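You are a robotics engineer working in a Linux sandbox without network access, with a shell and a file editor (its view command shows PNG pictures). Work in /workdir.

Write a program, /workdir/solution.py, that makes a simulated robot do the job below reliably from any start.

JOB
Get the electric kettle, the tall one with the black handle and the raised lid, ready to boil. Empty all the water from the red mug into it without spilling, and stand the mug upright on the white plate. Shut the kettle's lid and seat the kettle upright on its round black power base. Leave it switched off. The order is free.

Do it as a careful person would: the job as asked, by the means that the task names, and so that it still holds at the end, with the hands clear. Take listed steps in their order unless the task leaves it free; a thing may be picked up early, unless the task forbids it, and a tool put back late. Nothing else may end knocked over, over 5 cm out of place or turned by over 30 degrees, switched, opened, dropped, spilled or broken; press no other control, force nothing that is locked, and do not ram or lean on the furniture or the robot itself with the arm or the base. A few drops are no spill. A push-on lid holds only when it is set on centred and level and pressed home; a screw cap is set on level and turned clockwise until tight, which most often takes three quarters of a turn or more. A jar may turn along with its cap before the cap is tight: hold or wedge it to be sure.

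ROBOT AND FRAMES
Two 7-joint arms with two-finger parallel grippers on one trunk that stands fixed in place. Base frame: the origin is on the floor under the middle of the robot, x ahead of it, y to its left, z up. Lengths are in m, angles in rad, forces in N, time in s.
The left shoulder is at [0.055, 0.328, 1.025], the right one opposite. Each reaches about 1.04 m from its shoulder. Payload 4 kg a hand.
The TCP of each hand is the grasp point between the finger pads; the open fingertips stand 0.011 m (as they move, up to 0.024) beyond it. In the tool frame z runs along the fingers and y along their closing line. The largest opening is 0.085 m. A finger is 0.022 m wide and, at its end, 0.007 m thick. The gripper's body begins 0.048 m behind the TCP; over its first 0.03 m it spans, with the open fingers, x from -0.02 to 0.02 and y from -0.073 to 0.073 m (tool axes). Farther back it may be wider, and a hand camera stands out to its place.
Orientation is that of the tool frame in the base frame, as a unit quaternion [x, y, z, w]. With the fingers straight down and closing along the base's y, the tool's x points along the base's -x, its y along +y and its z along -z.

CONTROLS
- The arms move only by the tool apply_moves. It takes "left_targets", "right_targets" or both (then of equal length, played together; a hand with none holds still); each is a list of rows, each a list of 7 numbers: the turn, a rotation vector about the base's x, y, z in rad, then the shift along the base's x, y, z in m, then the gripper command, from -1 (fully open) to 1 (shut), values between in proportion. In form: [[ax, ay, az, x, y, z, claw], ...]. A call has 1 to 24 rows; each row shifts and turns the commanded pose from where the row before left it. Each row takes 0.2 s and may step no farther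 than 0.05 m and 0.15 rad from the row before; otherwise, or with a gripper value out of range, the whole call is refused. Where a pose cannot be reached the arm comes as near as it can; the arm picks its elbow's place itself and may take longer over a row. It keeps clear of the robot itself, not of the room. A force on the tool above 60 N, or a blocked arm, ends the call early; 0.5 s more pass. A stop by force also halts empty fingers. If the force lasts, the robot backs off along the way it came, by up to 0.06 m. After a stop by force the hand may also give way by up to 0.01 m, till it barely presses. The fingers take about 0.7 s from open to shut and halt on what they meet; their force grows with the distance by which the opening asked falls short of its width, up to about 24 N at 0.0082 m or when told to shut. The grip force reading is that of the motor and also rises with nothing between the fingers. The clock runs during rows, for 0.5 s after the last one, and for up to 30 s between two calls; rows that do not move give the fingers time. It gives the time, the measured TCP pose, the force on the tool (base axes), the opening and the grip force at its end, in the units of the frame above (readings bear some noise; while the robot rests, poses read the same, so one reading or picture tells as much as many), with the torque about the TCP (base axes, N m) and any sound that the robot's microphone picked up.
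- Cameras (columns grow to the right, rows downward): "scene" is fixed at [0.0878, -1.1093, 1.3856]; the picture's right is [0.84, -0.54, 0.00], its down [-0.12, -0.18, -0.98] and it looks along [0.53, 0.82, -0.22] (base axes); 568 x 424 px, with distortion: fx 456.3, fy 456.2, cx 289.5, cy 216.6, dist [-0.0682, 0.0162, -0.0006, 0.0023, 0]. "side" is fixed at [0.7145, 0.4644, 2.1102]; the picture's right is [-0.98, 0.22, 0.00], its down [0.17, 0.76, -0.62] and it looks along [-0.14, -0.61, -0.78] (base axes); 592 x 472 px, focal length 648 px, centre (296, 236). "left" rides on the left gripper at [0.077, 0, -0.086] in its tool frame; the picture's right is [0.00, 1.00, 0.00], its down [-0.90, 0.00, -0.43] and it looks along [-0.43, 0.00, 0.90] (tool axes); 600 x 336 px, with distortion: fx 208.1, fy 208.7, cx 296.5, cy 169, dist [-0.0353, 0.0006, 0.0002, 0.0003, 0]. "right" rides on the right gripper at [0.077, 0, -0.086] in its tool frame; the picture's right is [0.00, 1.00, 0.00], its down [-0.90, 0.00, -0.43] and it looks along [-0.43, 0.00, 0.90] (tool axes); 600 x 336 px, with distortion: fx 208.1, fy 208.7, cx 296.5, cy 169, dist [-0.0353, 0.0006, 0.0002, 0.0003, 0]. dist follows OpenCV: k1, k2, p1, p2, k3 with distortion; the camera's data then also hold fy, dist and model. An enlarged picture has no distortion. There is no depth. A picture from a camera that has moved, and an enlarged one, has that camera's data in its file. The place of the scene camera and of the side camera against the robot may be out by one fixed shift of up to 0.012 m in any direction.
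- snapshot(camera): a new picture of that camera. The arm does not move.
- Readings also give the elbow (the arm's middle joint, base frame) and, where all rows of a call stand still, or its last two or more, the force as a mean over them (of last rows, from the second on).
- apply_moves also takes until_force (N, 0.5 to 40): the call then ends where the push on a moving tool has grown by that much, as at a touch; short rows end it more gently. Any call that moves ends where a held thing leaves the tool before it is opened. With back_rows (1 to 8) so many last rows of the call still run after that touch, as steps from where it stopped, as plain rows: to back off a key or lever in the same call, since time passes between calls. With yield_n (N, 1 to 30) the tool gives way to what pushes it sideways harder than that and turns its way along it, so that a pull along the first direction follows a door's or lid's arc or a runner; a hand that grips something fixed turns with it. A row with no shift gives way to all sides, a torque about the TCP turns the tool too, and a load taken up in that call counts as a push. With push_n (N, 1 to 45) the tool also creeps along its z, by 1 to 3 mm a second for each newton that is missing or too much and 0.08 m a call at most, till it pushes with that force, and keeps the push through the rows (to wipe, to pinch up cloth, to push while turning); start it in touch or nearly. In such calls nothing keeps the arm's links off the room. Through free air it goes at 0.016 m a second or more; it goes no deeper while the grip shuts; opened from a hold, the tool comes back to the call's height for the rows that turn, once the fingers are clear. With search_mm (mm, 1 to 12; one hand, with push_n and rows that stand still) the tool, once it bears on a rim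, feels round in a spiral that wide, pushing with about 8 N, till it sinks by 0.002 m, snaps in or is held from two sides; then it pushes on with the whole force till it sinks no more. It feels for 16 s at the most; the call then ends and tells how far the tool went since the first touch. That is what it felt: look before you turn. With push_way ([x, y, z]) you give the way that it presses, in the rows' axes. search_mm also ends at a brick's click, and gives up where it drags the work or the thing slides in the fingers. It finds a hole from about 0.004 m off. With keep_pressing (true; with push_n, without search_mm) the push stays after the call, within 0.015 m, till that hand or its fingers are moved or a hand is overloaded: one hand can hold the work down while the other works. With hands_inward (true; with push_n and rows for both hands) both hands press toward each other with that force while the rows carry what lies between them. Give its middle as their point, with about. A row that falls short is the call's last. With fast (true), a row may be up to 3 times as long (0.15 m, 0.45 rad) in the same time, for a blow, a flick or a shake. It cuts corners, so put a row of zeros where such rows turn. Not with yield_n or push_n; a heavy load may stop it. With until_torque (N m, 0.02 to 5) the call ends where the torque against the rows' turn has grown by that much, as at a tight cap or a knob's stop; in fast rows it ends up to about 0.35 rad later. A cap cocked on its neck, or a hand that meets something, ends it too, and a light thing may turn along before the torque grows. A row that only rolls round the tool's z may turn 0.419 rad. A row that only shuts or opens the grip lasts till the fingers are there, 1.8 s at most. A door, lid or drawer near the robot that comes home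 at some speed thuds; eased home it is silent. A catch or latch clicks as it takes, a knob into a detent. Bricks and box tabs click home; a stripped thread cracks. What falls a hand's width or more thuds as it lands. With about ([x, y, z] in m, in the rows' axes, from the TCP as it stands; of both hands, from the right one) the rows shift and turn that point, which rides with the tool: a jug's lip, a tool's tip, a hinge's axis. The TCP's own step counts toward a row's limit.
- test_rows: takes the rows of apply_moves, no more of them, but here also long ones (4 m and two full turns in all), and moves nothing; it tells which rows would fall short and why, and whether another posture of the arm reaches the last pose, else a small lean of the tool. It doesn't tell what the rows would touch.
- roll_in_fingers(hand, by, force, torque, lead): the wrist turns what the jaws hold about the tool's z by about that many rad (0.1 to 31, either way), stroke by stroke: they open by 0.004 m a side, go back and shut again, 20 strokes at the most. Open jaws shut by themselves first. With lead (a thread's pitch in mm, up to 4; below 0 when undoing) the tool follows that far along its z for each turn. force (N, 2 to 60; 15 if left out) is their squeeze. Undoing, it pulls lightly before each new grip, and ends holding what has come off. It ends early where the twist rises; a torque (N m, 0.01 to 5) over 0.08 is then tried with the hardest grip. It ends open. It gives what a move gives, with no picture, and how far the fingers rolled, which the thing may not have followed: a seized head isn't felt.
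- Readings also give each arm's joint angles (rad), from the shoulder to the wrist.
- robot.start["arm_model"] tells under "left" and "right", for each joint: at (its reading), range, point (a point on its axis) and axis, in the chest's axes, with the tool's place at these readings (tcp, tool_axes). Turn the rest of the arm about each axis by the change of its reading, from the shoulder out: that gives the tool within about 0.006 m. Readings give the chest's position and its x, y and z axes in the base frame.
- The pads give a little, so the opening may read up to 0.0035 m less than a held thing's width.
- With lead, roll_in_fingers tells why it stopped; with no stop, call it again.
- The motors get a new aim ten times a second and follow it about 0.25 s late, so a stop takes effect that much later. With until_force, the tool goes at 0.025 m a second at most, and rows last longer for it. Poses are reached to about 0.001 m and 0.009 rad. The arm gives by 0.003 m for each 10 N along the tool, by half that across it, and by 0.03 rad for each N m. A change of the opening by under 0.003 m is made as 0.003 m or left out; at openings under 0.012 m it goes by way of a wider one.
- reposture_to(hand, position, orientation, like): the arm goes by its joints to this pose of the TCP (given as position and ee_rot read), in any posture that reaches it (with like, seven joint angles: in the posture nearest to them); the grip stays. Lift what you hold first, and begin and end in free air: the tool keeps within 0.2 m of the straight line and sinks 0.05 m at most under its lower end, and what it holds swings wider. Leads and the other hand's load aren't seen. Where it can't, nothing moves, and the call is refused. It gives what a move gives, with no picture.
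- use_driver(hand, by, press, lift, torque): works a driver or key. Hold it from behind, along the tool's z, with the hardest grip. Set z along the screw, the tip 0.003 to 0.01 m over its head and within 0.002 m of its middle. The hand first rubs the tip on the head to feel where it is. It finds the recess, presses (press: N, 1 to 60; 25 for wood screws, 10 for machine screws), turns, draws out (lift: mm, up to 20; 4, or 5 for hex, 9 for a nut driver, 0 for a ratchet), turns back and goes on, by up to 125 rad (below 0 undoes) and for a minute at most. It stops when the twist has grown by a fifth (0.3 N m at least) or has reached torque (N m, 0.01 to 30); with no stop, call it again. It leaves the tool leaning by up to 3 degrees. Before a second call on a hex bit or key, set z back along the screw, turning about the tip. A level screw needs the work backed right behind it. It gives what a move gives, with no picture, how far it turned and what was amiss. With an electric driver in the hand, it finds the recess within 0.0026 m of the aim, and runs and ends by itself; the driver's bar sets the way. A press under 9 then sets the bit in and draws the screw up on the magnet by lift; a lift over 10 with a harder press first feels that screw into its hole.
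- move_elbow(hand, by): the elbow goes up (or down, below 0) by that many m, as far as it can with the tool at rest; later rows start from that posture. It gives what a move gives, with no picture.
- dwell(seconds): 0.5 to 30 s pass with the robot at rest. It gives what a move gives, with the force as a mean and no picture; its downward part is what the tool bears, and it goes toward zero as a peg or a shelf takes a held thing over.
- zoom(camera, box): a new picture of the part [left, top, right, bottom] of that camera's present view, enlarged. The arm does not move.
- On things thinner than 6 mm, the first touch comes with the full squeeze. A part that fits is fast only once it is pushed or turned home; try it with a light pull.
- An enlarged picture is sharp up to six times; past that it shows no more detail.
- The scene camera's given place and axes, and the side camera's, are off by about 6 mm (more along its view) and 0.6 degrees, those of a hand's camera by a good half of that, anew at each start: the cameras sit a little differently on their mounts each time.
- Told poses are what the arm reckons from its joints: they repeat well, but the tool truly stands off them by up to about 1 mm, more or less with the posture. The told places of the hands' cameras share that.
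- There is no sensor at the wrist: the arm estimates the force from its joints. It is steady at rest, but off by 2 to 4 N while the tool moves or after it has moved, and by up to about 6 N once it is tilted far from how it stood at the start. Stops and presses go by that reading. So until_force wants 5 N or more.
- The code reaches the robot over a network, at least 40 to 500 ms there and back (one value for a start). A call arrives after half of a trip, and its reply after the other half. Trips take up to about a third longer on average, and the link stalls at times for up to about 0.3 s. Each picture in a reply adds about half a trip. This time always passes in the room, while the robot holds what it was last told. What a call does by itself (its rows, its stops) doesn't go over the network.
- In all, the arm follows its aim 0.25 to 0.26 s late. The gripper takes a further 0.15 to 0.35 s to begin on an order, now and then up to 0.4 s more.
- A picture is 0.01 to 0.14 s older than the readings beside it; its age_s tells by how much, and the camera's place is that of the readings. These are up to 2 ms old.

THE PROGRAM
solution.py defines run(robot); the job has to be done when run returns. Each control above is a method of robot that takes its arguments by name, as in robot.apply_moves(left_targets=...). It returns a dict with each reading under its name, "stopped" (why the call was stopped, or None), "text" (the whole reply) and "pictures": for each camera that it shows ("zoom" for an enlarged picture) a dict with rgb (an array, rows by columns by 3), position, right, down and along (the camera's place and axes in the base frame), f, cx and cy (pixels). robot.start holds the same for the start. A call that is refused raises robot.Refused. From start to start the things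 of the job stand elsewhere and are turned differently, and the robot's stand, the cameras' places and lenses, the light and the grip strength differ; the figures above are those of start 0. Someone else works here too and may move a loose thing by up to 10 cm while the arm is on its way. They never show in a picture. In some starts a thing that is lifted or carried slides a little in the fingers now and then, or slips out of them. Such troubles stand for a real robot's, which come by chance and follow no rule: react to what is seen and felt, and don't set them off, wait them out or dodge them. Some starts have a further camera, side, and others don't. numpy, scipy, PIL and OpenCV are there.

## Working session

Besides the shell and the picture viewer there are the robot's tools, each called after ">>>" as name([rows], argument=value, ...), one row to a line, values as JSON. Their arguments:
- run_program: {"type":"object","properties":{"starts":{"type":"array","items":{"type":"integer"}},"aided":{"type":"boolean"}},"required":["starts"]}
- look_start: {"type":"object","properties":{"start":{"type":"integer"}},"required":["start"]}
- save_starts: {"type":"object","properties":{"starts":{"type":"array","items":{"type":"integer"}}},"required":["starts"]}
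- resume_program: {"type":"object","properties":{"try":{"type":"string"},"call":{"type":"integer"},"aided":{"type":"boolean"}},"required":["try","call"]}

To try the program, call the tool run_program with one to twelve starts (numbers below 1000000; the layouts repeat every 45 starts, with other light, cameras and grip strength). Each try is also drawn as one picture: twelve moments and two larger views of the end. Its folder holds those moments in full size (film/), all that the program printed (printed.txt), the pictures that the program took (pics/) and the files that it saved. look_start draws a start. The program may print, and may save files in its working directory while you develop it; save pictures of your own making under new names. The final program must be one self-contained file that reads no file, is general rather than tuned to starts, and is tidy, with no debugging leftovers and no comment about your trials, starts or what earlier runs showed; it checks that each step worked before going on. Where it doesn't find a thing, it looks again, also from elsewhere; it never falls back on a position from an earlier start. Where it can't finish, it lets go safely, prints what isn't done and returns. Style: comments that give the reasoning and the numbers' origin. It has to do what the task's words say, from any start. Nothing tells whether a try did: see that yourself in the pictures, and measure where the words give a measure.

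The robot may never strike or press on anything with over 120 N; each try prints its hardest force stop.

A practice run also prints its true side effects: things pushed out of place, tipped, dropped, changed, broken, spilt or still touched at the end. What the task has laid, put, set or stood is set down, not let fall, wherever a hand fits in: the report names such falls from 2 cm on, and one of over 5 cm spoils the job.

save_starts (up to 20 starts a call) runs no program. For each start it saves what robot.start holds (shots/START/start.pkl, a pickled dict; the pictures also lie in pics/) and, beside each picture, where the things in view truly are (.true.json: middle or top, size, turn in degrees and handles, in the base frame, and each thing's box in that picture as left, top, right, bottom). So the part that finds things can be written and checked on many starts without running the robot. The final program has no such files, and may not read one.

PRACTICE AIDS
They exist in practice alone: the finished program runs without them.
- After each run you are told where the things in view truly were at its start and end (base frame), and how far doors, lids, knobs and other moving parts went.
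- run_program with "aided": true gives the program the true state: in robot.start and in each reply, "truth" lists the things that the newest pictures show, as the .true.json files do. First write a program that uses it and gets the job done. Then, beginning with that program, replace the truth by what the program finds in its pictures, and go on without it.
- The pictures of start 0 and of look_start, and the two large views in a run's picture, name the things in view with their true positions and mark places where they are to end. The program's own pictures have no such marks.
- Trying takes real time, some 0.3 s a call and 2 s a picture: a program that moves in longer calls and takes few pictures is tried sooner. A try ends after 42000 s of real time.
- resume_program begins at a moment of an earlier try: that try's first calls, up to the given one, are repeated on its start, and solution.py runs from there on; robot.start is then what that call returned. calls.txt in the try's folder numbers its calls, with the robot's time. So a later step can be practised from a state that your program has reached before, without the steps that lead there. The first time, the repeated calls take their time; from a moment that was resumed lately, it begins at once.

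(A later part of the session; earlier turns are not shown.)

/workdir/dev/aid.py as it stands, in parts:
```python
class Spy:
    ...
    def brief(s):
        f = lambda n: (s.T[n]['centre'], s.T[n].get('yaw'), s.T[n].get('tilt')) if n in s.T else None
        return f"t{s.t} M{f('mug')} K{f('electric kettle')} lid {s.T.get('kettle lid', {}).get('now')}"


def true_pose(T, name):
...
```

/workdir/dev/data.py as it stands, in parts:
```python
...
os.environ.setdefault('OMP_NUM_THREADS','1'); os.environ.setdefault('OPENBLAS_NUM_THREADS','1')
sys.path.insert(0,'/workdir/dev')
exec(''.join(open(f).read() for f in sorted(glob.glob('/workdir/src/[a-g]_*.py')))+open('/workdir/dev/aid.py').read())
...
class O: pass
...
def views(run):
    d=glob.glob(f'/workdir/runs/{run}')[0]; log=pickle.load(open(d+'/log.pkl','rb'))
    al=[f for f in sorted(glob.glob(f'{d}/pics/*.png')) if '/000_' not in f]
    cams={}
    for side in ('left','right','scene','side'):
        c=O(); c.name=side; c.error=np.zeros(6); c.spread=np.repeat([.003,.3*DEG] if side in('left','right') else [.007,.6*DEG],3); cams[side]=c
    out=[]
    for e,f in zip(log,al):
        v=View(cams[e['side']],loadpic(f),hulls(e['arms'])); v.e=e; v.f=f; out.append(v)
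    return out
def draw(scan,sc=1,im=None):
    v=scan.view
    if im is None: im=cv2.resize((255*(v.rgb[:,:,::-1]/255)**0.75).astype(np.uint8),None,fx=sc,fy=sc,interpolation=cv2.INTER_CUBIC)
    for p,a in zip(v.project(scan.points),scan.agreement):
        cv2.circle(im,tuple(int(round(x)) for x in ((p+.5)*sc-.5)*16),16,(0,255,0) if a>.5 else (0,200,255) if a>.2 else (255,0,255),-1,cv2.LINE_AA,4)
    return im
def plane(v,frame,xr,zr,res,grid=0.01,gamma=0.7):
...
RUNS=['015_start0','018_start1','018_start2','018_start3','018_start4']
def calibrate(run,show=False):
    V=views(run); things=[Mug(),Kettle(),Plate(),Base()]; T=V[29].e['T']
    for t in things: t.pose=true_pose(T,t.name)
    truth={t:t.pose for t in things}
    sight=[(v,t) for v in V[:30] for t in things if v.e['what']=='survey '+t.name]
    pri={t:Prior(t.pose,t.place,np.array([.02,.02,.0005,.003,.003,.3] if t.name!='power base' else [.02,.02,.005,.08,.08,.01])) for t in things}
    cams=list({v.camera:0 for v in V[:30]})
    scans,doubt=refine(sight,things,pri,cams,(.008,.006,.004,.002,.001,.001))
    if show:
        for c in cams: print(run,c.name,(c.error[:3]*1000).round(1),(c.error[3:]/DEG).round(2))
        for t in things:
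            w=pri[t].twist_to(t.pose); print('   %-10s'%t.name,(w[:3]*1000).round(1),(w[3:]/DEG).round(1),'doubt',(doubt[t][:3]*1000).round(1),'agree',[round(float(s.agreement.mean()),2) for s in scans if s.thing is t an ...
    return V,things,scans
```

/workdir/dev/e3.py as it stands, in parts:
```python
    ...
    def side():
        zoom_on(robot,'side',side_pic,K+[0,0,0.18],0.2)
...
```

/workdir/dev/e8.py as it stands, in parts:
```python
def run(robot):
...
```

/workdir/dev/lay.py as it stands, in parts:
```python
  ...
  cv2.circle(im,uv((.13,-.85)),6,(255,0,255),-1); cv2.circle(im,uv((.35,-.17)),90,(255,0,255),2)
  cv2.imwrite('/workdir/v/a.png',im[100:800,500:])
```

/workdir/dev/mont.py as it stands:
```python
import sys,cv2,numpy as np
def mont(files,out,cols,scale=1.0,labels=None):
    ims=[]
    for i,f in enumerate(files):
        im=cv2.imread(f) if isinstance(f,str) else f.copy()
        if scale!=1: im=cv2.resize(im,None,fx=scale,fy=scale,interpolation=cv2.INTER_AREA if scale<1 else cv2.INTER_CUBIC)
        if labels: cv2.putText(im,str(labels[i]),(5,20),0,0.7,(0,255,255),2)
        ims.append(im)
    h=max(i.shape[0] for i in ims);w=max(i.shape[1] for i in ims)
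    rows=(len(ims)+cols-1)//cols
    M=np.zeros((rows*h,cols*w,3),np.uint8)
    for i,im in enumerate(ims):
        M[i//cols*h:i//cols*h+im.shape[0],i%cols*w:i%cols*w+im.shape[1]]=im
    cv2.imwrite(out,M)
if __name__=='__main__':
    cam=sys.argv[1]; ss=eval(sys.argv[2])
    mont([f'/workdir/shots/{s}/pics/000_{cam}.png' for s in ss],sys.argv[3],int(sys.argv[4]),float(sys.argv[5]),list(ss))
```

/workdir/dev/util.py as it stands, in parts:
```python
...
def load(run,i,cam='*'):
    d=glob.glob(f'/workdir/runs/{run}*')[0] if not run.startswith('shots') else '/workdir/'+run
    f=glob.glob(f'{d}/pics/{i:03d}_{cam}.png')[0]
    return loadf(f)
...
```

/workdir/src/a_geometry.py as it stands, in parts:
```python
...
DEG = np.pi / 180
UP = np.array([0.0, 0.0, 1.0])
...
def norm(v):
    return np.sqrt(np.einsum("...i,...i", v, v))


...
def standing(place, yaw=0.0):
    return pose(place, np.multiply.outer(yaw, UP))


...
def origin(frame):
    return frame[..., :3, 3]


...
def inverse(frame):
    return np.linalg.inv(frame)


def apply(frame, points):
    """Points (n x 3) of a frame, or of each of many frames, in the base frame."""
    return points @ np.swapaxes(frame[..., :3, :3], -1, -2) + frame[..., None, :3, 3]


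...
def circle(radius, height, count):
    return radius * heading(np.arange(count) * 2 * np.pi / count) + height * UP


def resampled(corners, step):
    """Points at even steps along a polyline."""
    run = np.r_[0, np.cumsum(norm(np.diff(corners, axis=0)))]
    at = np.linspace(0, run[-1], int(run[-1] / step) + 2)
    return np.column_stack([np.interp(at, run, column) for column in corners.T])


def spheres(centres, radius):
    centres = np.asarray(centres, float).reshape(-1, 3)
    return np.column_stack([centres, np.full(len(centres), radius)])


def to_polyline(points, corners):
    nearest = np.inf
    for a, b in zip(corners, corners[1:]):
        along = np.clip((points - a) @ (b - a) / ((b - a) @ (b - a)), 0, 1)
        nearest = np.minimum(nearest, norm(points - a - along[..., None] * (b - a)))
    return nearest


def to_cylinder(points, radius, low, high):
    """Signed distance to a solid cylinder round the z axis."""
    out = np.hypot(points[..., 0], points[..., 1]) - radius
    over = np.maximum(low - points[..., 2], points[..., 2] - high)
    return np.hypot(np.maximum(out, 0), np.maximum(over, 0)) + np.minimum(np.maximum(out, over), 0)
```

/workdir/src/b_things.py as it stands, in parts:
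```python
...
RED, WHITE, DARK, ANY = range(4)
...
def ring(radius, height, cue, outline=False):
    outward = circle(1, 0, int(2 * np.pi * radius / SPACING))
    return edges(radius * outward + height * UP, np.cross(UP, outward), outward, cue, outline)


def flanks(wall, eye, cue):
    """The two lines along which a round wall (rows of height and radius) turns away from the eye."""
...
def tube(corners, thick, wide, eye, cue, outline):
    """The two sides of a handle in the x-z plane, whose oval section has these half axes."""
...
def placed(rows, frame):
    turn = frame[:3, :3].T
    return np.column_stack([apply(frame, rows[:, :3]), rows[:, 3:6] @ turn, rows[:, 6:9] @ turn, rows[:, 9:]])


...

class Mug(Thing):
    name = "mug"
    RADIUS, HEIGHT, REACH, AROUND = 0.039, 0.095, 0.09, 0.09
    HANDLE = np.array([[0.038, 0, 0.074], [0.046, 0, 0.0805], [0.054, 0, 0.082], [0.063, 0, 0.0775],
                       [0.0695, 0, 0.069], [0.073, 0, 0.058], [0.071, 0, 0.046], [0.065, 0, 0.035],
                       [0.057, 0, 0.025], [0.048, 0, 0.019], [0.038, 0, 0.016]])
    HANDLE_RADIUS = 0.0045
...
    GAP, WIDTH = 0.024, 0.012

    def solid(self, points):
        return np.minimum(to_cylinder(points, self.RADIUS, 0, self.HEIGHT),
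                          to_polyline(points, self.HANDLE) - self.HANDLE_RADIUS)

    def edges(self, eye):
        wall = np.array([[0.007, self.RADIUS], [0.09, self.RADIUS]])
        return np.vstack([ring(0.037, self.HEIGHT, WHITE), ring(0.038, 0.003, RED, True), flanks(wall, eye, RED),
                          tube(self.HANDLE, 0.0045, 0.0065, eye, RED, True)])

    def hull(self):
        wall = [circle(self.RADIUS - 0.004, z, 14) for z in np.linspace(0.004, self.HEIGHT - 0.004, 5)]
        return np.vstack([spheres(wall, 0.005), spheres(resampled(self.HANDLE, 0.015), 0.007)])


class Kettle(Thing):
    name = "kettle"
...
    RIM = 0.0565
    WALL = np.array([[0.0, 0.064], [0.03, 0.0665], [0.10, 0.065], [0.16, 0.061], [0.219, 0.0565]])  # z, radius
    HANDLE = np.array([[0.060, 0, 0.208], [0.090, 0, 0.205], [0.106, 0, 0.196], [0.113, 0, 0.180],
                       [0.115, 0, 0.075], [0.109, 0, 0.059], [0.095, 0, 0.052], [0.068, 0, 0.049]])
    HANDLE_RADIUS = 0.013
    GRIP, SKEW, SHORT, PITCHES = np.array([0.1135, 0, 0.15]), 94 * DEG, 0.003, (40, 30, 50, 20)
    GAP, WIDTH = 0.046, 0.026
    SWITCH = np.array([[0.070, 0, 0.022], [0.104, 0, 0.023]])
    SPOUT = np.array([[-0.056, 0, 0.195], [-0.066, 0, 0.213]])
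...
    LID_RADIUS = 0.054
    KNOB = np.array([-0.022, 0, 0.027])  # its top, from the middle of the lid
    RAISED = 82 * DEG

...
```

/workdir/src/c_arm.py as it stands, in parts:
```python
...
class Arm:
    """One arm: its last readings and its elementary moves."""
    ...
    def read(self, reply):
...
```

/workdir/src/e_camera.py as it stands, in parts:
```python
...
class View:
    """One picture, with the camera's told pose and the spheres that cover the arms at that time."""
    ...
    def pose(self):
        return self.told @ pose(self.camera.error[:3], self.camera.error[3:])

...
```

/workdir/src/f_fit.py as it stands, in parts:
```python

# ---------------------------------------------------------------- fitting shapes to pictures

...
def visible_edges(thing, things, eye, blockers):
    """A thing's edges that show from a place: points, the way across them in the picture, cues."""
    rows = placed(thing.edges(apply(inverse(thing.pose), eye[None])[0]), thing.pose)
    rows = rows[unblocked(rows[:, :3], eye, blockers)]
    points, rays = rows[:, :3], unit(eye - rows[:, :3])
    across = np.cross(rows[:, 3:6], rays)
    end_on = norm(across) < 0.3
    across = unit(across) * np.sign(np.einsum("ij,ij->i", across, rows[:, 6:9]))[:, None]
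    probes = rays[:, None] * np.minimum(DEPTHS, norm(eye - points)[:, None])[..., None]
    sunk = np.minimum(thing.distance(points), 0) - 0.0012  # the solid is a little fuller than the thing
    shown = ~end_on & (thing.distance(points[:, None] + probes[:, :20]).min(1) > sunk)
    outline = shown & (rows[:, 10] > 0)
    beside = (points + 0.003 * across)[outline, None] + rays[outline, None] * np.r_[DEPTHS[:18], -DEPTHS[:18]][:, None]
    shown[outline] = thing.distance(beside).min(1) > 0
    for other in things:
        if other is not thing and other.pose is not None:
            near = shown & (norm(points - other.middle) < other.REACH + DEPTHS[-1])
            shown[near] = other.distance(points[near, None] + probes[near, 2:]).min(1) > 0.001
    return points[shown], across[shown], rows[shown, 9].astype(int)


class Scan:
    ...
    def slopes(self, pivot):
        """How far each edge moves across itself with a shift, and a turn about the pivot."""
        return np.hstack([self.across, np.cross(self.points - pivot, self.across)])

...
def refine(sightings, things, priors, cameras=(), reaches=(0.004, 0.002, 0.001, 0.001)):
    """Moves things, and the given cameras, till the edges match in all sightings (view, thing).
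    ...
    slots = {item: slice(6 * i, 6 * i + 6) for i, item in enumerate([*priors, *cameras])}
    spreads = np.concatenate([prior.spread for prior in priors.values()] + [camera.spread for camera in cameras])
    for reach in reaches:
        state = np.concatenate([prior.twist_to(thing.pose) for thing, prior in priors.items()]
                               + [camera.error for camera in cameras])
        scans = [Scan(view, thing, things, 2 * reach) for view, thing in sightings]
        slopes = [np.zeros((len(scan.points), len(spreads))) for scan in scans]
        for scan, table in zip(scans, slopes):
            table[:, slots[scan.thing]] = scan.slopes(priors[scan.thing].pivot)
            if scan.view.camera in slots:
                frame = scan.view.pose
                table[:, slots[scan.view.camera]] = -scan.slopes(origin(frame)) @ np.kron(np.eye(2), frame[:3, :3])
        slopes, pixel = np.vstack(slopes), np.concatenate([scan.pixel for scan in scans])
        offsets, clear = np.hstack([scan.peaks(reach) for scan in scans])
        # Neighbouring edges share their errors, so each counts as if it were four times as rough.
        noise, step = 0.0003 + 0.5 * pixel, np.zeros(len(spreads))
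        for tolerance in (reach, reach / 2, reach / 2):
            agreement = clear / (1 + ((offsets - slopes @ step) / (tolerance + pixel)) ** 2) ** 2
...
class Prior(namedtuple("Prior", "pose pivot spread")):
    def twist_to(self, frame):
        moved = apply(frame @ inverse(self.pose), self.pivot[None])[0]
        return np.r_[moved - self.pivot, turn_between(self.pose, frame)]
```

```bash
cd /workdir && python3 - <<'E'
s=open('src/b_things.py').read()
a=s.index('class Mug(Thing):'); 
s=s[:a]+'''class Mug(Thing):
    name = "mug"
    RADIUS, HEIGHT, REACH, AROUND = 0.039, 0.095, 0.09, 0.09
    HANDLE = np.array([[0.041, 0, 0.073], [0.0463, 0, 0.081], [0.053, 0, 0.083], [0.0624, 0, 0.0786],
                       [0.070, 0, 0.068], [0.072, 0, 0.0575], [0.0696, 0, 0.0475], [0.0633, 0, 0.036],
                       [0.056, 0, 0.0265], [0.047, 0, 0.0204], [0.0395, 0, 0.014]])
    GRIP, SKEW, SHORT, PITCHES = np.array([0.0695, 0, 0.056]), 100 * DEG, 0.007, (25, 18, 35)
    GAP, WIDTH = 0.024, 0.013

    def solid(self, points):
        return np.minimum(to_cylinder(points, self.RADIUS, 0, self.HEIGHT), to_polyline(points, self.HANDLE) - 0.0045)

    def edges(self, eye):
        wall = np.array([[0.007, 0.0381], [0.09, 0.0399]])
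        return np.vstack([ring(0.0382, 0.0966, WHITE), ring(0.0381, 0.006, RED, True), flanks(wall, eye, RED),
                          tube(self.HANDLE, 0.0046, 0.0072, eye, RED, True)])

    def hull(self):
        wall = [circle(self.RADIUS - 0.004, z, 14) for z in np.linspace(0.004, self.HEIGHT - 0.004, 5)]
        return np.vstack([spheres(wall, 0.005), spheres(resampled(self.HANDLE, 0.015), 0.007)])


class Kettle(Thing):
    name = "kettle"
    RADIUS, HEIGHT, REACH, AROUND = 0.0675, 0.215, 0.23, 0.12
    WALL = np.array([[0.014, 0.067], [0.05, 0.0675], [0.10, 0.0657], [0.165, 0.0603], [0.215, 0.055]])  # z, radius
    HANDLE = np.array([[0.060, 0, 0.207], [0.092, 0, 0.2045], [0.105, 0, 0.197], [0.1124, 0, 0.182],
                       [0.115, 0, 0.073], [0.108, 0, 0.059], [0.096, 0, 0.051], [0.070, 0, 0.0454]])
    GRIP, SKEW, SHORT, PITCHES = np.array([0.1135, 0, 0.15]), 94 * DEG, 0.003, (40, 30, 50, 20)
    GAP, WIDTH = 0.046, 0.026
    SWITCH = np.array([[0.070, 0, 0.022], [0.108, 0, 0.023]])
    SPOUT = np.array([[-0.052, 0, 0.195], [-0.062, 0, 0.211]])
    HINGE = np.array([0.0595, 0, 0.219])
    KNOB = np.array([-0.016, 0, 0.027])  # its top, from the middle of the lid
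    RAISED = 82 * DEG

    def __init__(self):
        super().__init__()
        self.lid = self.RAISED

    def lid_frame(self):
        """The middle of the lid in the kettle's frame; z is the lid's outer side."""
        return pose(self.HINGE, [0, self.lid, 0]) @ pose([-0.057, 0, 0])

    def solid(self, points):
        on_lid = apply(inverse(self.lid_frame()), points)
        return np.minimum.reduce([
            to_cylinder(points, np.interp(points[..., 2], *self.WALL.T), 0, self.HEIGHT),
            to_polyline(points, self.HANDLE) - 0.013,
            to_polyline(points, self.SWITCH) - 0.011,
            to_polyline(points, self.SPOUT) - 0.007,
            np.maximum(to_cylinder(on_lid, 0.057, -0.002, 0.007), -0.047 - on_lid[..., 0]),  # cut off at the spout
            to_cylinder(on_lid - self.KNOB, 0.012, -0.02, 0)])

    def edges(self, eye):
        lid = ring(0.057, 0, ANY)
        return np.vstack([
            ring(0.0538, self.HEIGHT, DARK), ring(0.0565, self.HEIGHT, WHITE),  # the bright rim
            ring(0.0567, 0.201, ANY), ring(0.0607, 0.165, ANY),  # the chrome band
            ring(0.0668, 0.014, ANY), flanks(self.WALL, eye, ANY), tube(self.HANDLE, 0.0098, 0.0164, eye, ANY, False),
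            placed(lid[lid[:, 0] > -0.043], self.lid_frame())])

    def hull(self):
        wall = [circle(radius - 0.011, z, 12) for z, radius in self.WALL]
        rest = np.vstack([resampled(self.HANDLE, 0.03), self.SWITCH, self.SPOUT])
        return np.vstack([spheres(wall, 0.013), spheres(rest, 0.013)])


class Plate(Thing):
    name = "plate"
    RADIUS, HEIGHT, REACH, AROUND = 0.1, 0.0208, 0.1, 0.03
    FLOOR = 0.0065

    def solid(self, points):
        return to_cylinder(points, self.RADIUS, 0, self.HEIGHT)

    def edges(self, eye):
        return ring(0.0997, self.HEIGHT, WHITE)


class Base(Thing):
    name = "power base"
    RADIUS, HEIGHT, REACH, AROUND = 0.078, 0.023, 0.08, 0.02
    FLOOR = 0.016

    def solid(self, points):
        return to_cylinder(points, self.RADIUS, 0, self.HEIGHT)

    def edges(self, eye):
        return np.vstack([ring(0.0774, 0.0226, DARK, True), ring(0.078, 0.002, DARK, True), ring(0.067, 0.0158, ANY)])

    def seat(self):
        return standing(apply(self.pose, self.FLOOR * UP[None])[0])
'''
open('src/b_things.py','w').write(s)
E
cat > dev/acc.py <<'E'
import sys; sys.path.insert(0,'/workdir/dev')
from data import *
ims=[]
for r in RUNS:
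    V,things,scans=calibrate(r,True); mug,ket,pl,ba=things
    if r.endswith('3'): ims+=[plane(V[i],ket.pose,(-.09,.14),(.17,.35),.0004) for i in (2,12)]
    for v in V[30:]:
        e=v.e; t={'mug':mug,'kettle':ket}.get(e['what'])
        if not t or any(a[3] for a in e['arms'].values()): continue
        for x in (mug,ket): x.pose=true_pose(e['T'],x.name)
        ket.lid=e['T']['kettle lid']['now']*DEG
        d=norm(origin(v.pose)-t.middle)
        if d>0.3: continue
        p=Prior(t.pose,t.place,np.array([.01,.01,.001,.005,.005,.1]))
        sc,doubt=refine([(v,t)],things,{t:p}); w=p.twist_to(t.pose)
        print('     close',V.index(v),e['side'][0],t.name,'d %.2f'%d,(w[:3]*1000).round(1),(w[3:]/DEG).round(1),'n',len(sc[0].points),'agree %.2f'%sc[0].agreement.mean(),'doubt',(doubt[t][:3]*1000).round(1),(doubt[t][5]/DEG).round(1))
        if r.endswith('4') and t is ket and len(ims)<6: ims.append(draw(sc[0]))
mont(ims,'/workdir/v/a.png',2,1)
E
python3 dev/acc.py
```

```text
015_start0 right [-4.  -3.1 -4. ] [0.37 0.38 0.06]
015_start0 left [ 3.5  0.7 -6.9] [-0.02 -0.01  0.26]
   mug        [-1.5  1.5 -0.3] [-0. -0. -0.] doubt [0.4 0.6 0.4] agree [0.79, 0.79, 0.81, 0.81, 0.81, 0.8]
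   kettle     [-1.2 -0.1 -0.3] [-0.  -0.  -0.4] doubt [0.5 0.5 0.4] agree [0.67, 0.68, 0.67, 0.69, 0.69, 0.81]
   plate      [-1.9  1.1 -0.1] [-0.  0. -0.] doubt [0.7 0.8 0.4] agree [0.97, 0.97, 0.97, 0.98, 0.98, 0.95]
   power base [-2.5  0.4  0.7] [-0.5 -0.1 -0. ] doubt [0.7 0.5 0.6] agree [0.66, 0.67, 0.61, 0.74, 0.72, 0.68]
     close 34 r mug d 0.21 [-2.1  0.6 -0.2] [ 0.  -0.   0.2] n 122 agree 0.81 doubt [0.5 0.8 0.7] 1.1
     close 36 r mug d 0.18 [-2.2  0.9 -0.2] [ 0.  -0.   0.3] n 117 agree 0.79 doubt [0.5 0.7 0.7] 1.3
     close 38 r mug d 0.14 [-2.5  0.9 -0.2] [ 0. -0. -0.] n 81 agree 0.70 doubt [0.6 0.7 0.6] 1.3
018_start1 right [-4.1 -1.9 -3.7] [ 0.1  -0.04 -0.31]
018_start1 left [2.  1.7 6.2] [0.26 0.18 0.04]
   mug        [-0.5  1.4 -0. ] [-0.  -0.  -0.4] doubt [0.4 0.6 0.4] agree [0.8, 0.83, 0.74, 0.82, 0.35, 0.71]
   kettle     [ 0.3  1.1 -0.3] [-0.   0.1 -0.3] doubt [0.5 0.6 0.4] agree [0.74, 0.67, 0.69, 0.71, 0.88, 0.85]
   plate      [-0.8  1.2  0.2] [-0.1 -0.1 -0.1] doubt [0.5 0.6 0.4] agree [0.98, 0.94, 0.96, 0.98, 0.64, 0.65]
   power base [-1.8  0.9 -0.2] [3.9 3.7 0. ] doubt [0.3 0.4 0.6] agree [0.66, 0.6, 0.51, 0.68, 0.69, 0.69]
     close 34 r mug d 0.22 [ 0.3  2.5 -0. ] [-0.  -0.  -0.3] n 125 agree 0.81 doubt [0.6 0.5 0.7] 0.7
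     close 36 r mug d 0.18 [ 0.2  2.8 -0.1] [-0.  -0.  -0.4] n 109 agree 0.80 doubt [0.6 0.6 0.7] 0.8
     close 38 r mug d 0.15 [ 0.4  2.9 -0.2] [-0.  0.  0.] n 42 agree 0.89 doubt [0.8 0.7 0.7] 5.2
018_start2 right [-4.9 -0.1  4.3] [-0.09 -0.25  0.19]
018_start2 left [ 2.6 -0.2 -3.3] [-0.07  0.15  0.1 ]
   mug        [ 0.1  0.7 -0.1] [-0.   0.  -0.1] doubt [0.4 0.5 0.4] agree [0.73, 0.75, 0.71, 0.8, 0.72, 0.59]
   kettle     [1.  0.7 0. ] [ 0.   0.  -0.5] doubt [0.5 0.6 0.4] agree [0.77, 0.72, 0.75, 0.76, 0.83, 0.79]
   plate      [-0.5  1.8 -0.2] [-0.1 -0.1  0. ] doubt [0.6 0.5 0.4] agree [0.92, 0.95, 0.97, 0.98, 0.97, 0.78]
   power base [-0.5  0.8 -0.4] [-0.9 -0.7 -0. ] doubt [0.4 0.5 0.6] agree [0.61, 0.61, 0.55, 0.66, 0.63, 0.59]
     close 34 r mug d 0.20 [ 2.6 -0.   0.2] [-0.  0.  0.] n 107 agree 0.85 doubt [0.7 0.6 0.7] 5.7
     close 36 r mug d 0.17 [ 2.3 -0.1  0.3] [-0.  0. -0.] n 105 agree 0.82 doubt [0.6 0.6 0.6] 5.7
     close 38 r mug d 0.13 [2.5 0.1 0.3] [-0.  0. -0.] n 80 agree 0.68 doubt [0.6 0.7 0.6] 5.6
     close 75 r kettle d 0.28 [-1.   2.  -0.1] [ 0.1 -0.   0.3] n 296 agree 0.60 doubt [0.9 0.8 0.8] 0.6
     close 77 r kettle d 0.23 [-0.6  1.2 -0.2] [ 0.1 -0.  -0.4] n 212 agree 0.49 doubt [1.1 1.  0.8] 0.6
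     close 79 r kettle d 0.20 [-1.3  1.9  0.3] [0.  0.1 0.4] n 141 agree 0.38 doubt [1.8 1.2 0.8] 0.8
018_start3 right [ 2.8 -2.6 -1.3] [-0.24 -0.02  0.27]
018_start3 left [-2.8  1.   3.7] [ 0.18  0.1  -0.22]
   mug        [ 0.4 -1.2  0.1] [-0.  -0.  -0.1] doubt [0.4 0.5 0.3] agree [0.78, 0.84, 0.7, 0.78, 0.66, 0.71]
   kettle     [ 0.7 -0.8  0.2] [0.  0.  0.4] doubt [0.5 0.5 0.4] agree [0.79, 0.76, 0.77, 0.61, 0.67, 0.69]
   plate      [ 0.5 -0.4  0.1] [-0.1  0.1  0. ] doubt [0.4 0.5 0.4] agree [0.99, 0.98, 0.98, 0.96, 0.93, 0.96]
   power base [-0.  -0.6  0.9] [-0.4 -0.1  0. ] doubt [0.4 0.4 0.6] agree [0.72, 0.69, 0.62, 0.53, 0.57, 0.37]
     close 34 r mug d 0.21 [ 0.4 -1.1 -0. ] [-0.  0.  0.] n 107 agree 0.88 doubt [0.7 0.5 0.7] 5.7
     close 36 r mug d 0.17 [ 0.6 -1.4  0.1] [-0.  0. -0.] n 108 agree 0.84 doubt [0.6 0.5 0.6] 5.7
     close 38 r mug d 0.14 [ 0.7 -1.4  0.1] [-0.  0. -0.] n 75 agree 0.76 doubt [0.6 0.6 0.6] 4.8
018_start4 right [-5.7 -3.3  3.8] [ 0.32 -0.39 -0.36]
018_start4 left [-0.6  0.9 -3.8] [-0.12  0.14  0.08]
   mug        [0.6 0.5 0. ] [-0.   0.   0.1] doubt [0.4 0.5 0.4] agree [0.81, 0.83, 0.79, 0.82, 0.08]
   kettle     [ 0.8 -0.4  0.4] [ 0.  -0.   0.7] doubt [0.5 0.6 0.3] agree [0.85, 0.87, 0.86, 0.78, 0.69, 0.76]
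   plate      [ 0.5  1.5 -0.2] [-0.   0.1  0. ] doubt [0.6 0.5 0.4] agree [0.98, 0.99, 0.99, 0.97, 0.87, 0.96]
   power base [-0.1  0.7 -0.2] [-0.2 -0.1 -0. ] doubt [0.3 0.3 0.5] agree [0.66, 0.75, 0.64, 0.66, 0.66, 0.68]
     close 34 r mug d 0.21 [ 0.5  2.2 -0.2] [-0. -0.  0.] n 128 agree 0.80 doubt [0.5 0.6 0.7] 0.7
     close 36 r mug d 0.17 [ 0.6  2.4 -0.1] [ 0.  0. -0.] n 106 agree 0.79 doubt [0.6 0.6 0.7] 0.8
     close 38 r mug d 0.14 [ 0.7  2.4 -0.1] [-0.   0.  -0.5] n 51 agree 0.86 doubt [0.7 0.6 0.6] 2.1
     close 76 l kettle d 0.28 [ 1.3 -1.4 -0.1] [-0.1  0.   0.6] n 251 agree 0.62 doubt [1.  0.9 0.8] 0.6
     close 78 l kettle d 0.23 [ 0.6 -1.1 -0.2] [-0.1 -0.   0.1] n 208 agree 0.47 doubt [1.2 1.  0.8] 0.6
     close 80 l kettle d 0.20 [ 1.5 -2.3  0.2] [ 0.  -0.   1.2] n 154 agree 0.47 doubt [1.1 1.5 0.8] 0.7
     close 87 r kettle d 0.28 [1.5 0.3 0. ] [ 0.  -0.  -0.1] n 297 agree 0.75 doubt [0.7 0.8 0.8] 0.6
     close 89 r kettle d 0.23 [ 1.9 -0.4 -0.1] [-0.  -0.  -0.7] n 209 agree 0.62 doubt [0.8 1.  0.8] 0.5
     close 91 r kettle d 0.20 [1.2 2.1 0.2] [ 0. -0. -1.] n 145 agree 0.47 doubt [1.1 1.4 0.7] 0.6
```

View /workdir/v/a.png

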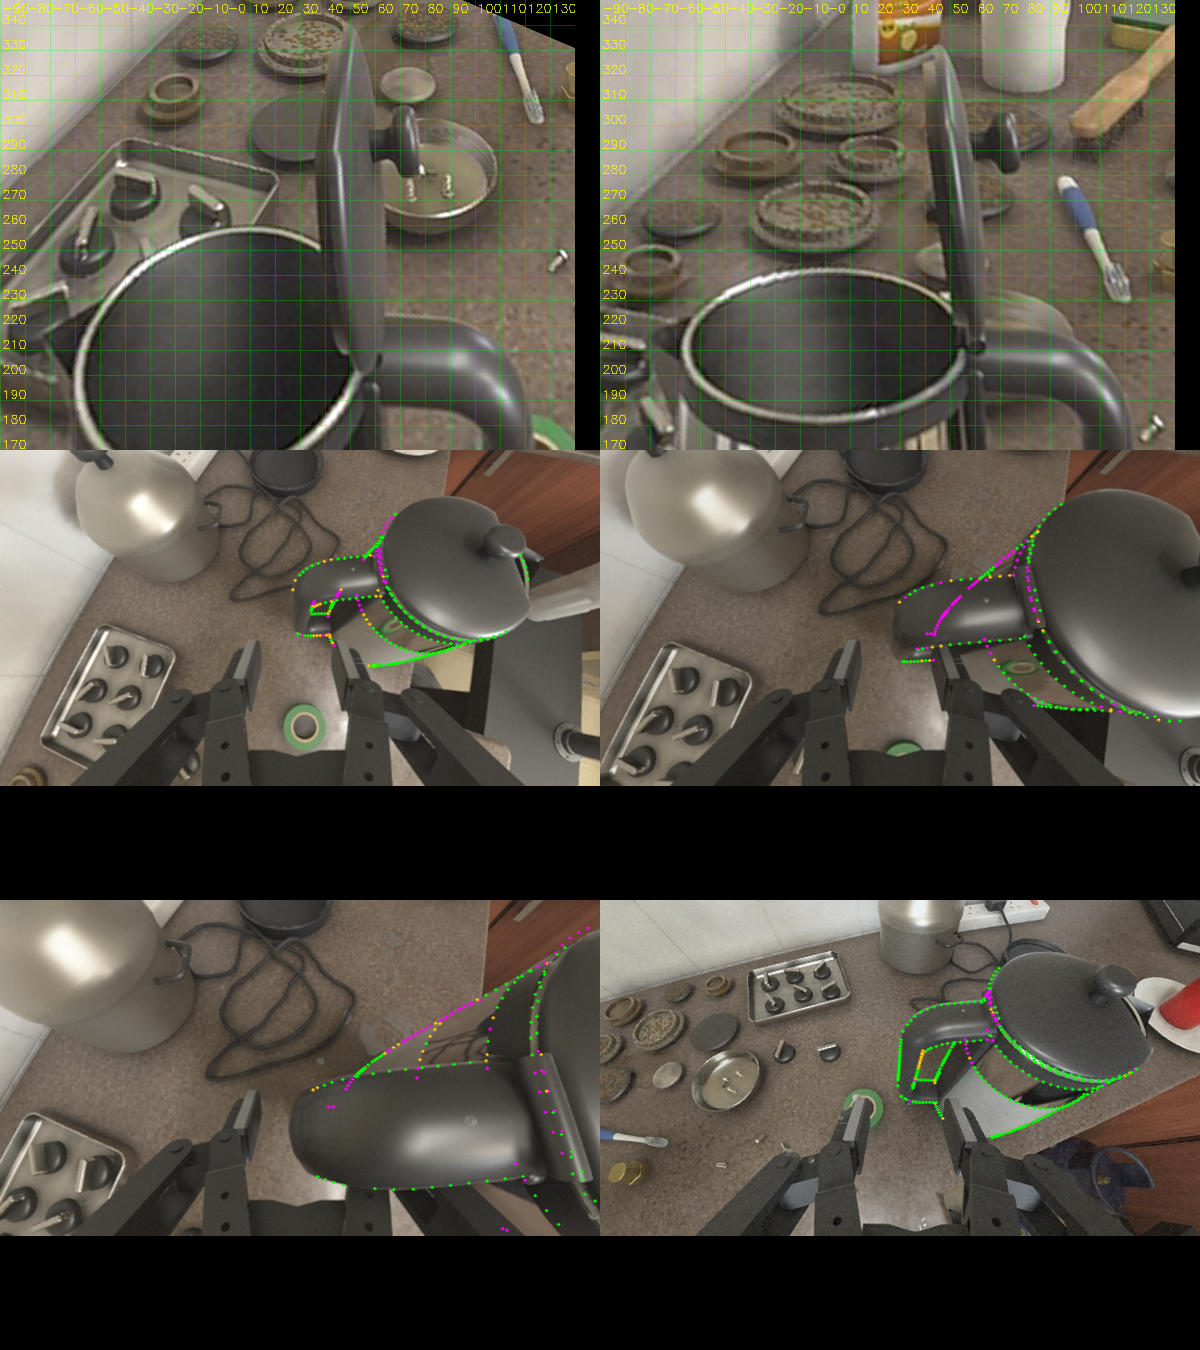

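```bash
cd /workdir && cat > dev/fing.py <<'E'
import sys; sys.path.insert(0,'/workdir/dev')
from data import *
V=views('018_start3'); V2=views('018_start4'); ims=[]
for v in (V[0],V[15],V2[0],V2[10]):
    tool=v.e['tool']; fr=tool@pose([.011,0,0]); fr[:3,:3]=tool[:3,:3]@np.array([[0,-1,0],[1,0,0],[0,0,1.]])
    ims.append(plane(v,fr,(-.075,.075),(-.04,.025),.0002,grid=.005))
mont(ims,'/workdir/v/a.png',2,1)
print(V[0].e['arms']['right'][2])
E
python3 dev/fing.py
```

```text
0.0853
```

View /workdir/v/a.png

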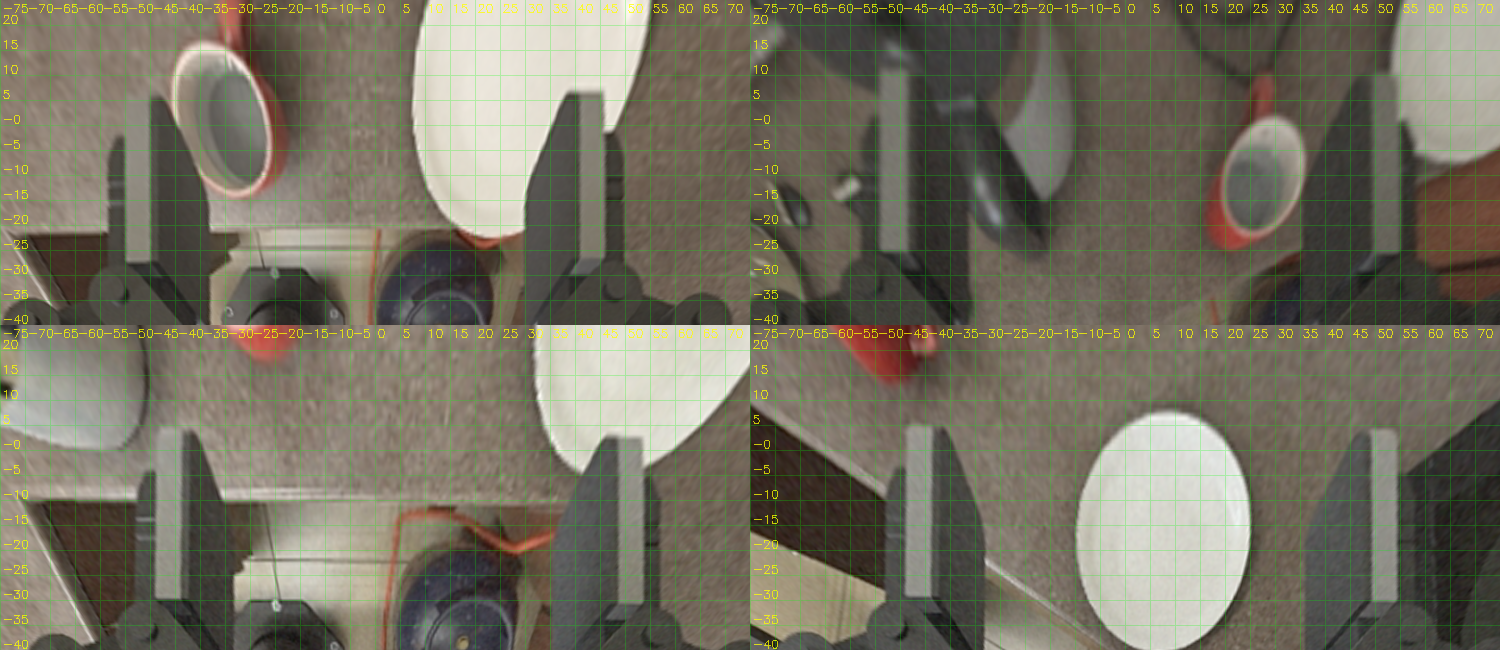

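```bash
cd /workdir && cat >> src/b_things.py <<'E'


class Fingers(Thing):
    """The light strips on top of a hand's open pads. They show where its camera truly sits."""
    TOP, INNER, OUTER, ROOT = 0.011, 0.0435, 0.0485, -0.027

    def __init__(self, arm):
        self.pose = arm.pose

    def solid(self, points):
        return np.ones(points.shape[:-1])

    def edges(self, eye):
        parts = []
        for side in (-1, 1):
            for across, outward in ((self.INNER, -side), (self.OUTER, side)):
                points = np.linspace([self.TOP, side * across, self.ROOT + 0.004], [self.TOP, side * across, -0.003], 24)
                parts.append(edges(points, [UP] * 24, [[0, outward, 0]] * 24, WHITE, False))
            points = np.linspace([self.TOP, side * 0.045, self.ROOT], [self.TOP, side * 0.047, self.ROOT], 12)
            parts.append(edges(points, [[0, 1, 0]] * 12, [-UP] * 12, WHITE, False))
        return np.vstack(parts)
E
python3 - <<'E'
s=open('/workdir/src/f_fit.py').read()
s=s.replace('''            table[:, slots[scan.thing]] = scan.slopes(priors[scan.thing].pivot)
''','''            if scan.thing in slots:
                table[:, slots[scan.thing]] = scan.slopes(priors[scan.thing].pivot)
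''')
s=s.replace("probes[:, :20]).min(1) > sunk","probes).min(1) > sunk")
open('/workdir/src/f_fit.py','w').write(s)
E
cat > dev/fing.py <<'E'
import sys; sys.path.insert(0,'/workdir/dev')
from data import *
E=[];R=[];ims=[]
for f in sorted(glob.glob('/workdir/shots/*/start.pkl')):
    r=O(); r.start=pickle.load(open(f,'rb'))
    for side in ('left','right'):
        a=Arm(r,side); c=O(); c.error=np.zeros(6); c.spread=np.repeat([.003,.3*DEG],3)
        v=View(c,r.start['pictures'][side],np.zeros((0,4))); F=Fingers(a)
        sc,_=refine([(v,F)],[],{},[c],(.005,.003,.0015,.001,.0005)); s=sc[0]
        if len(s.points)!=120: print(f,len(s.points)); continue
        E.append(np.r_[c.error[:3]*1000,c.error[3:]/DEG,s.agreement.mean(),a.gap*1000,v.focal[0]]); R.append([np.median(s.residual[i]) for i in np.split(np.arange(120),[24,48,60,84,108])])
        if s.agreement.mean()<0.6: ims.append(draw(s)[170:290,150:450])
E=np.array(E);R=np.array(R)*1000
print('mean',E.mean(0),'\nmedian',np.median(E,0),'\nstd',E.std(0),'\nres',np.median(R,0),R.std(0),'\nagree',np.sort(E[:,6])[:20], np.abs(E[:,:3]).max(0))
if ims: mont(ims[:15],'/workdir/v/a.png',3,1.7)
E
python3 dev/fing.py
```

```text
mean [  0.326    1.0173   0.7462  -0.0134   0.0044  -0.0099   0.9268  85.2    208.1   ] 
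median [  0.2288   0.9524   0.6829  -0.0121   0.002   -0.0088   0.9401  85.2    208.1   ] 
std [1.9485 2.1237 3.6862 0.0329 0.0405 0.0354 0.0462 0.0894 0.    ] 
res [0.0515 0.0649 0.0017 0.0545 0.0542 0.026 ] [0.0856 0.0816 0.3211 0.0821 0.0826 0.2829] 
agree [0.6619 0.6731 0.7303 0.7495 0.754  0.8574 0.8681 0.869  0.8697 0.8701 0.8796 0.88   0.8826 0.8855 0.8895 0.8899 0.8903 0.8905 0.8916 0.8917] [6.6874 6.3224 9.8908]
```

```bash
cd /workdir && sed -i 's/TOP, INNER, OUTER, ROOT = 0.011, 0.0435, 0.0485, -0.027/TOP, INNER, OUTER, ROOT = 0.011, 0.0442, 0.0494, -0.0261/; s/side \* 0.045, self.ROOT\], \[self.TOP, side \* 0.047/side * 0.046, self.ROOT], [self.TOP, side * 0.048/; s/KNOB = np.array(\[-0.016, 0, 0.027\])/KNOB = np.array([-0.016, 0, 0.026])/' src/b_things.py && python3 dev/fing.py | head -2 && python3 - <<'E'
s=open('/workdir/dev/data.py').read()
s=s.replace('''    scans,doubt=refine(sight,things,pri,cams,(.008,.006,.004,.002,.001,.001))''','''    r=O(); r.start=pickle.load(open('/workdir/shots/%s/start.pkl'%run.split('start')[1],'rb'))
    fs=[(View(c,r.start['pictures'][c.name],np.zeros((0,4))),Fingers(Arm(r,c.name))) for c in cams]
    refine(fs,[],{},cams,(.005,.003,.0015,.001))
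    scans,doubt=refine(sight+fs,things,pri,cams,(.006,.004,.002,.001,.001)); scans=scans[:-2]''')
s=s.replace("np.repeat([.003,.3*DEG] if side in('left','right') else [.007,.6*DEG],3)","np.array([.002,.002,.004,.005,.005,.005])*(1 if side in('left','right') else 2)")
open('/workdir/dev/data.py','w').write(s)
E
python3 dev/acc.py | cut -c1-110
```

```text
mean [  0.3284   0.1171   0.2874  -0.001    0.0042  -0.0104   0.9244  85.2    208.1   ] 
median [  0.25     0.0123   0.2386   0.0014   0.0029  -0.0091   0.9412  85.2    208.1   ] 
015_start0 right [-2.  -3.6 -4.4] [0.33 0.18 0.11]
015_start0 left [ 2.1 -0.4 -7.2] [-0.1   0.06  0.33]
   mug        [-1.4  1.8 -0.4] [0. 0. 0.] doubt [0.3 0.4 0.4] agree [0.77, 0.77, 0.8, 0.81, 0.8, 0.8]
   kettle     [-0.7  0.3 -0. ] [ 0.   0.  -0.6] doubt [0.4 0.4 0.3] agree [0.68, 0.69, 0.66, 0.72, 0.73, 0.8]
   plate      [-1.9  1.2 -0.2] [-0.  0. -0.] doubt [0.5 0.7 0.4] agree [0.97, 0.97, 0.97, 0.98, 0.98, 0.95]
   power base [-2.8  0.6  0.7] [-0.4  0.  -0. ] doubt [0.6 0.5 0.6] agree [0.67, 0.67, 0.6, 0.74, 0.72, 0.69]
     close 34 r mug d 0.21 [-0.8  0.6  0. ] [0.  0.  0.3] n 122 agree 0.81 doubt [0.5 0.8 0.7] 1.1
     close 36 r mug d 0.18 [-0.8  0.8  0.1] [ 0.  -0.   0.5] n 117 agree 0.79 doubt [0.5 0.7 0.7] 1.3
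     close 38 r mug d 0.14 [-0.9  0.9  0.2] [0.  0.  0.2] n 81 agree 0.70 doubt [0.6 0.7 0.6] 1.4
018_start1 right [-1.5 -1.8 -3.3] [ 0.09 -0.23 -0.32]
018_start1 left [ 1.6 -0.7  6.5] [ 0.08  0.24 -0.06]
   mug        [-0.6  0.6  0.1] [-0.   0.  -0.3] doubt [0.4 0.4 0.4] agree [0.79, 0.83, 0.74, 0.82, 0.32, 0.71]
   kettle     [ 0.1  0.3 -0. ] [ 0.   0.1 -0.5] doubt [0.4 0.5 0.3] agree [0.74, 0.71, 0.67, 0.79, 0.85, 0.85]
   plate      [-0.9  0.5  0.1] [-0.1 -0.  -0.1] doubt [0.4 0.4 0.4] agree [0.98, 0.96, 0.96, 0.81, 0.63, 0.66]
   power base [-1.8  0.5 -0.7] [4.2 3.9 0. ] doubt [0.3 0.3 0.6] agree [0.66, 0.6, 0.51, 0.61, 0.69, 0.7]
     close 34 r mug d 0.22 [-0.3  0.7 -0.2] [ 0.  -0.  -0.3] n 125 agree 0.81 doubt [0.6 0.5 0.7] 0.7
     close 36 r mug d 0.18 [-0.5  0.8 -0.2] [ 0.  -0.  -0.4] n 109 agree 0.80 doubt [0.6 0.6 0.7] 0.8
     close 38 r mug d 0.15 [-0.3  0.8 -0.4] [-0.  0.  0.] n 46 agree 0.82 doubt [0.8 0.7 0.7] 3.7
018_start2 right [-3.1  1.1  3.5] [ 0.02 -0.37  0.19]
018_start2 left [ 1.1  0.6 -2.9] [-0.05  0.29 -0.  ]
   mug        [-0.3  0.4 -0.2] [-0.   0.  -0.1] doubt [0.3 0.4 0.4] agree [0.72, 0.74, 0.71, 0.8, 0.71, 0.59]
   kettle     [0.6 1.  0. ] [-0.   0.  -0.5] doubt [0.4 0.5 0.3] agree [0.77, 0.68, 0.75, 0.77, 0.8, 0.8]
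   plate      [-0.8  1.2 -0.1] [-0.1 -0.1  0.1] doubt [0.5 0.4 0.4] agree [0.97, 0.97, 0.97, 0.98, 0.97, 0.77]
   power base [-0.5  0.2 -0.4] [-1.  -0.7 -0. ] doubt [0.4 0.4 0.6] agree [0.61, 0.6, 0.58, 0.66, 0.63, 0.55]
     close 34 r mug d 0.20 [ 0.8 -0.6  0.2] [-0.  0. -0.] n 107 agree 0.85 doubt [0.7 0.6 0.7] 5.7
     close 36 r mug d 0.17 [ 0.5 -0.8  0.2] [ 0.  0. -0.] n 105 agree 0.82 doubt [0.6 0.5 0.6] 5.7
     close 38 r mug d 0.13 [ 0.7 -0.6  0.1] [-0. -0. -0.] n 74 agree 0.69 doubt [0.7 0.6 0.6] 5.6
     close 75 r kettle d 0.28 [-0.4  0.5 -0.1] [ 0.1 -0.   0.3] n 286 agree 0.58 doubt [0.9 0.9 0.8] 0.6
     close 77 r kettle d 0.23 [ 0.4 -0.9 -0.2] [ 0.  -0.  -0.5] n 210 agree 0.49 doubt [1.2 1.  0.8] 0.6
     close 79 r kettle d 0.20 [-0.4  0.   0.3] [0.  0.1 0.5] n 128 agree 0.42 doubt [1.8 1.2 0.8] 0.8
018_start3 right [ 1.7 -1.9 -1.4] [-0.17  0.07  0.3 ]
018_start3 left [-2.8  1.1  3.5] [ 0.19  0.09 -0.17]
   mug        [ 0.5 -0.8  0.1] [-0.  -0.  -0.2] doubt [0.3 0.4 0.3] agree [0.8, 0.84, 0.7, 0.78, 0.66, 0.72]
   kettle     [ 0.9 -0.6  0.3] [ 0.  -0.   0.3] doubt [0.4 0.4 0.3] agree [0.78, 0.77, 0.76, 0.64, 0.67, 0.71]
   plate      [ 0.3 -0.1  0.2] [-0.1  0.1  0. ] doubt [0.3 0.4 0.4] agree [0.98, 0.98, 0.98, 0.96, 0.93, 0.96]
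   power base [-0.1 -0.5  1. ] [-0.5 -0.2 -0. ] doubt [0.3 0.3 0.6] agree [0.72, 0.7, 0.62, 0.51, 0.57, 0.38]
     close 34 r mug d 0.21 [ 0.4 -0.1 -0.2] [-0.  0.  0.] n 107 agree 0.87 doubt [0.7 0.5 0.7] 5.7
     close 36 r mug d 0.17 [ 0.7 -0.3 -0.1] [-0.  0. -0.] n 108 agree 0.84 doubt [0.6 0.5 0.6] 5.7
     close 38 r mug d 0.14 [ 0.7 -0.3 -0.1] [-0.   0.  -0.1] n 74 agree 0.76 doubt [0.6 0.6 0.6] 4.7
018_start4 right [-5.7 -1.8  3.4] [ 0.46 -0.38 -0.37]
018_start4 left [ 0.3  1.1 -4.7] [-0.09  0.07  0.11]
   mug        [0.4 0.4 0.1] [-0.  -0.   0.1] doubt [0.3 0.4 0.4] agree [0.81, 0.83, 0.79, 0.82, 0.08]
   kettle     [ 0.5 -0.3  0.5] [ 0.  -0.1  0.7] doubt [0.4 0.5 0.3] agree [0.85, 0.9, 0.86, 0.79, 0.7, 0.76]
   plate      [ 0.4  1.4 -0.2] [-0.1  0.  -0. ] doubt [0.5 0.4 0.4] agree [0.98, 0.99, 0.99, 0.97, 0.87, 0.96]
   power base [-0.1  0.6  0.2] [-0.2 -0.3 -0. ] doubt [0.3 0.3 0.5] agree [0.66, 0.74, 0.64, 0.66, 0.65, 0.66]
     close 34 r mug d 0.21 [-0.   1.2 -0.3] [ 0. -0.  0.] n 127 agree 0.80 doubt [0.5 0.6 0.7] 0.7
     close 36 r mug d 0.17 [-0.   1.4 -0.2] [ 0. -0. -0.] n 107 agree 0.79 doubt [0.6 0.6 0.7] 0.8
     close 38 r mug d 0.14 [-0.   1.3 -0.2] [-0.   0.  -0.4] n 46 agree 0.89 doubt [0.7 0.7 0.7] 2.6
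     close 76 l kettle d 0.28 [ 0.2 -1.4 -0.1] [-0.1  0.   0.4] n 247 agree 0.64 doubt [1.  0.9 0.9] 0.6
     close 78 l kettle d 0.23 [-0.5 -1.  -0.1] [-0. -0.  0.] n 182 agree 0.54 doubt [1.2 1.  0.8] 0.6
     close 80 l kettle d 0.20 [ 0.6 -2.4  0.5] [ 0.  -0.1  1.3] n 151 agree 0.47 doubt [1.2 1.5 0.8] 0.8
     close 87 r kettle d 0.28 [ 0.6  0.7 -0. ] [ 0.  -0.1 -0.1] n 297 agree 0.75 doubt [0.7 0.8 0.8] 0.6
     close 89 r kettle d 0.23 [ 0.8  0.2 -0.1] [-0.  -0.  -0.5] n 206 agree 0.63 doubt [0.8 1.  0.8] 0.5
     close 91 r kettle d 0.20 [0.1 2.6 0.3] [ 0.  -0.  -0.8] n 129 agree 0.52 doubt [1.1 1.4 0.7] 0.6
```

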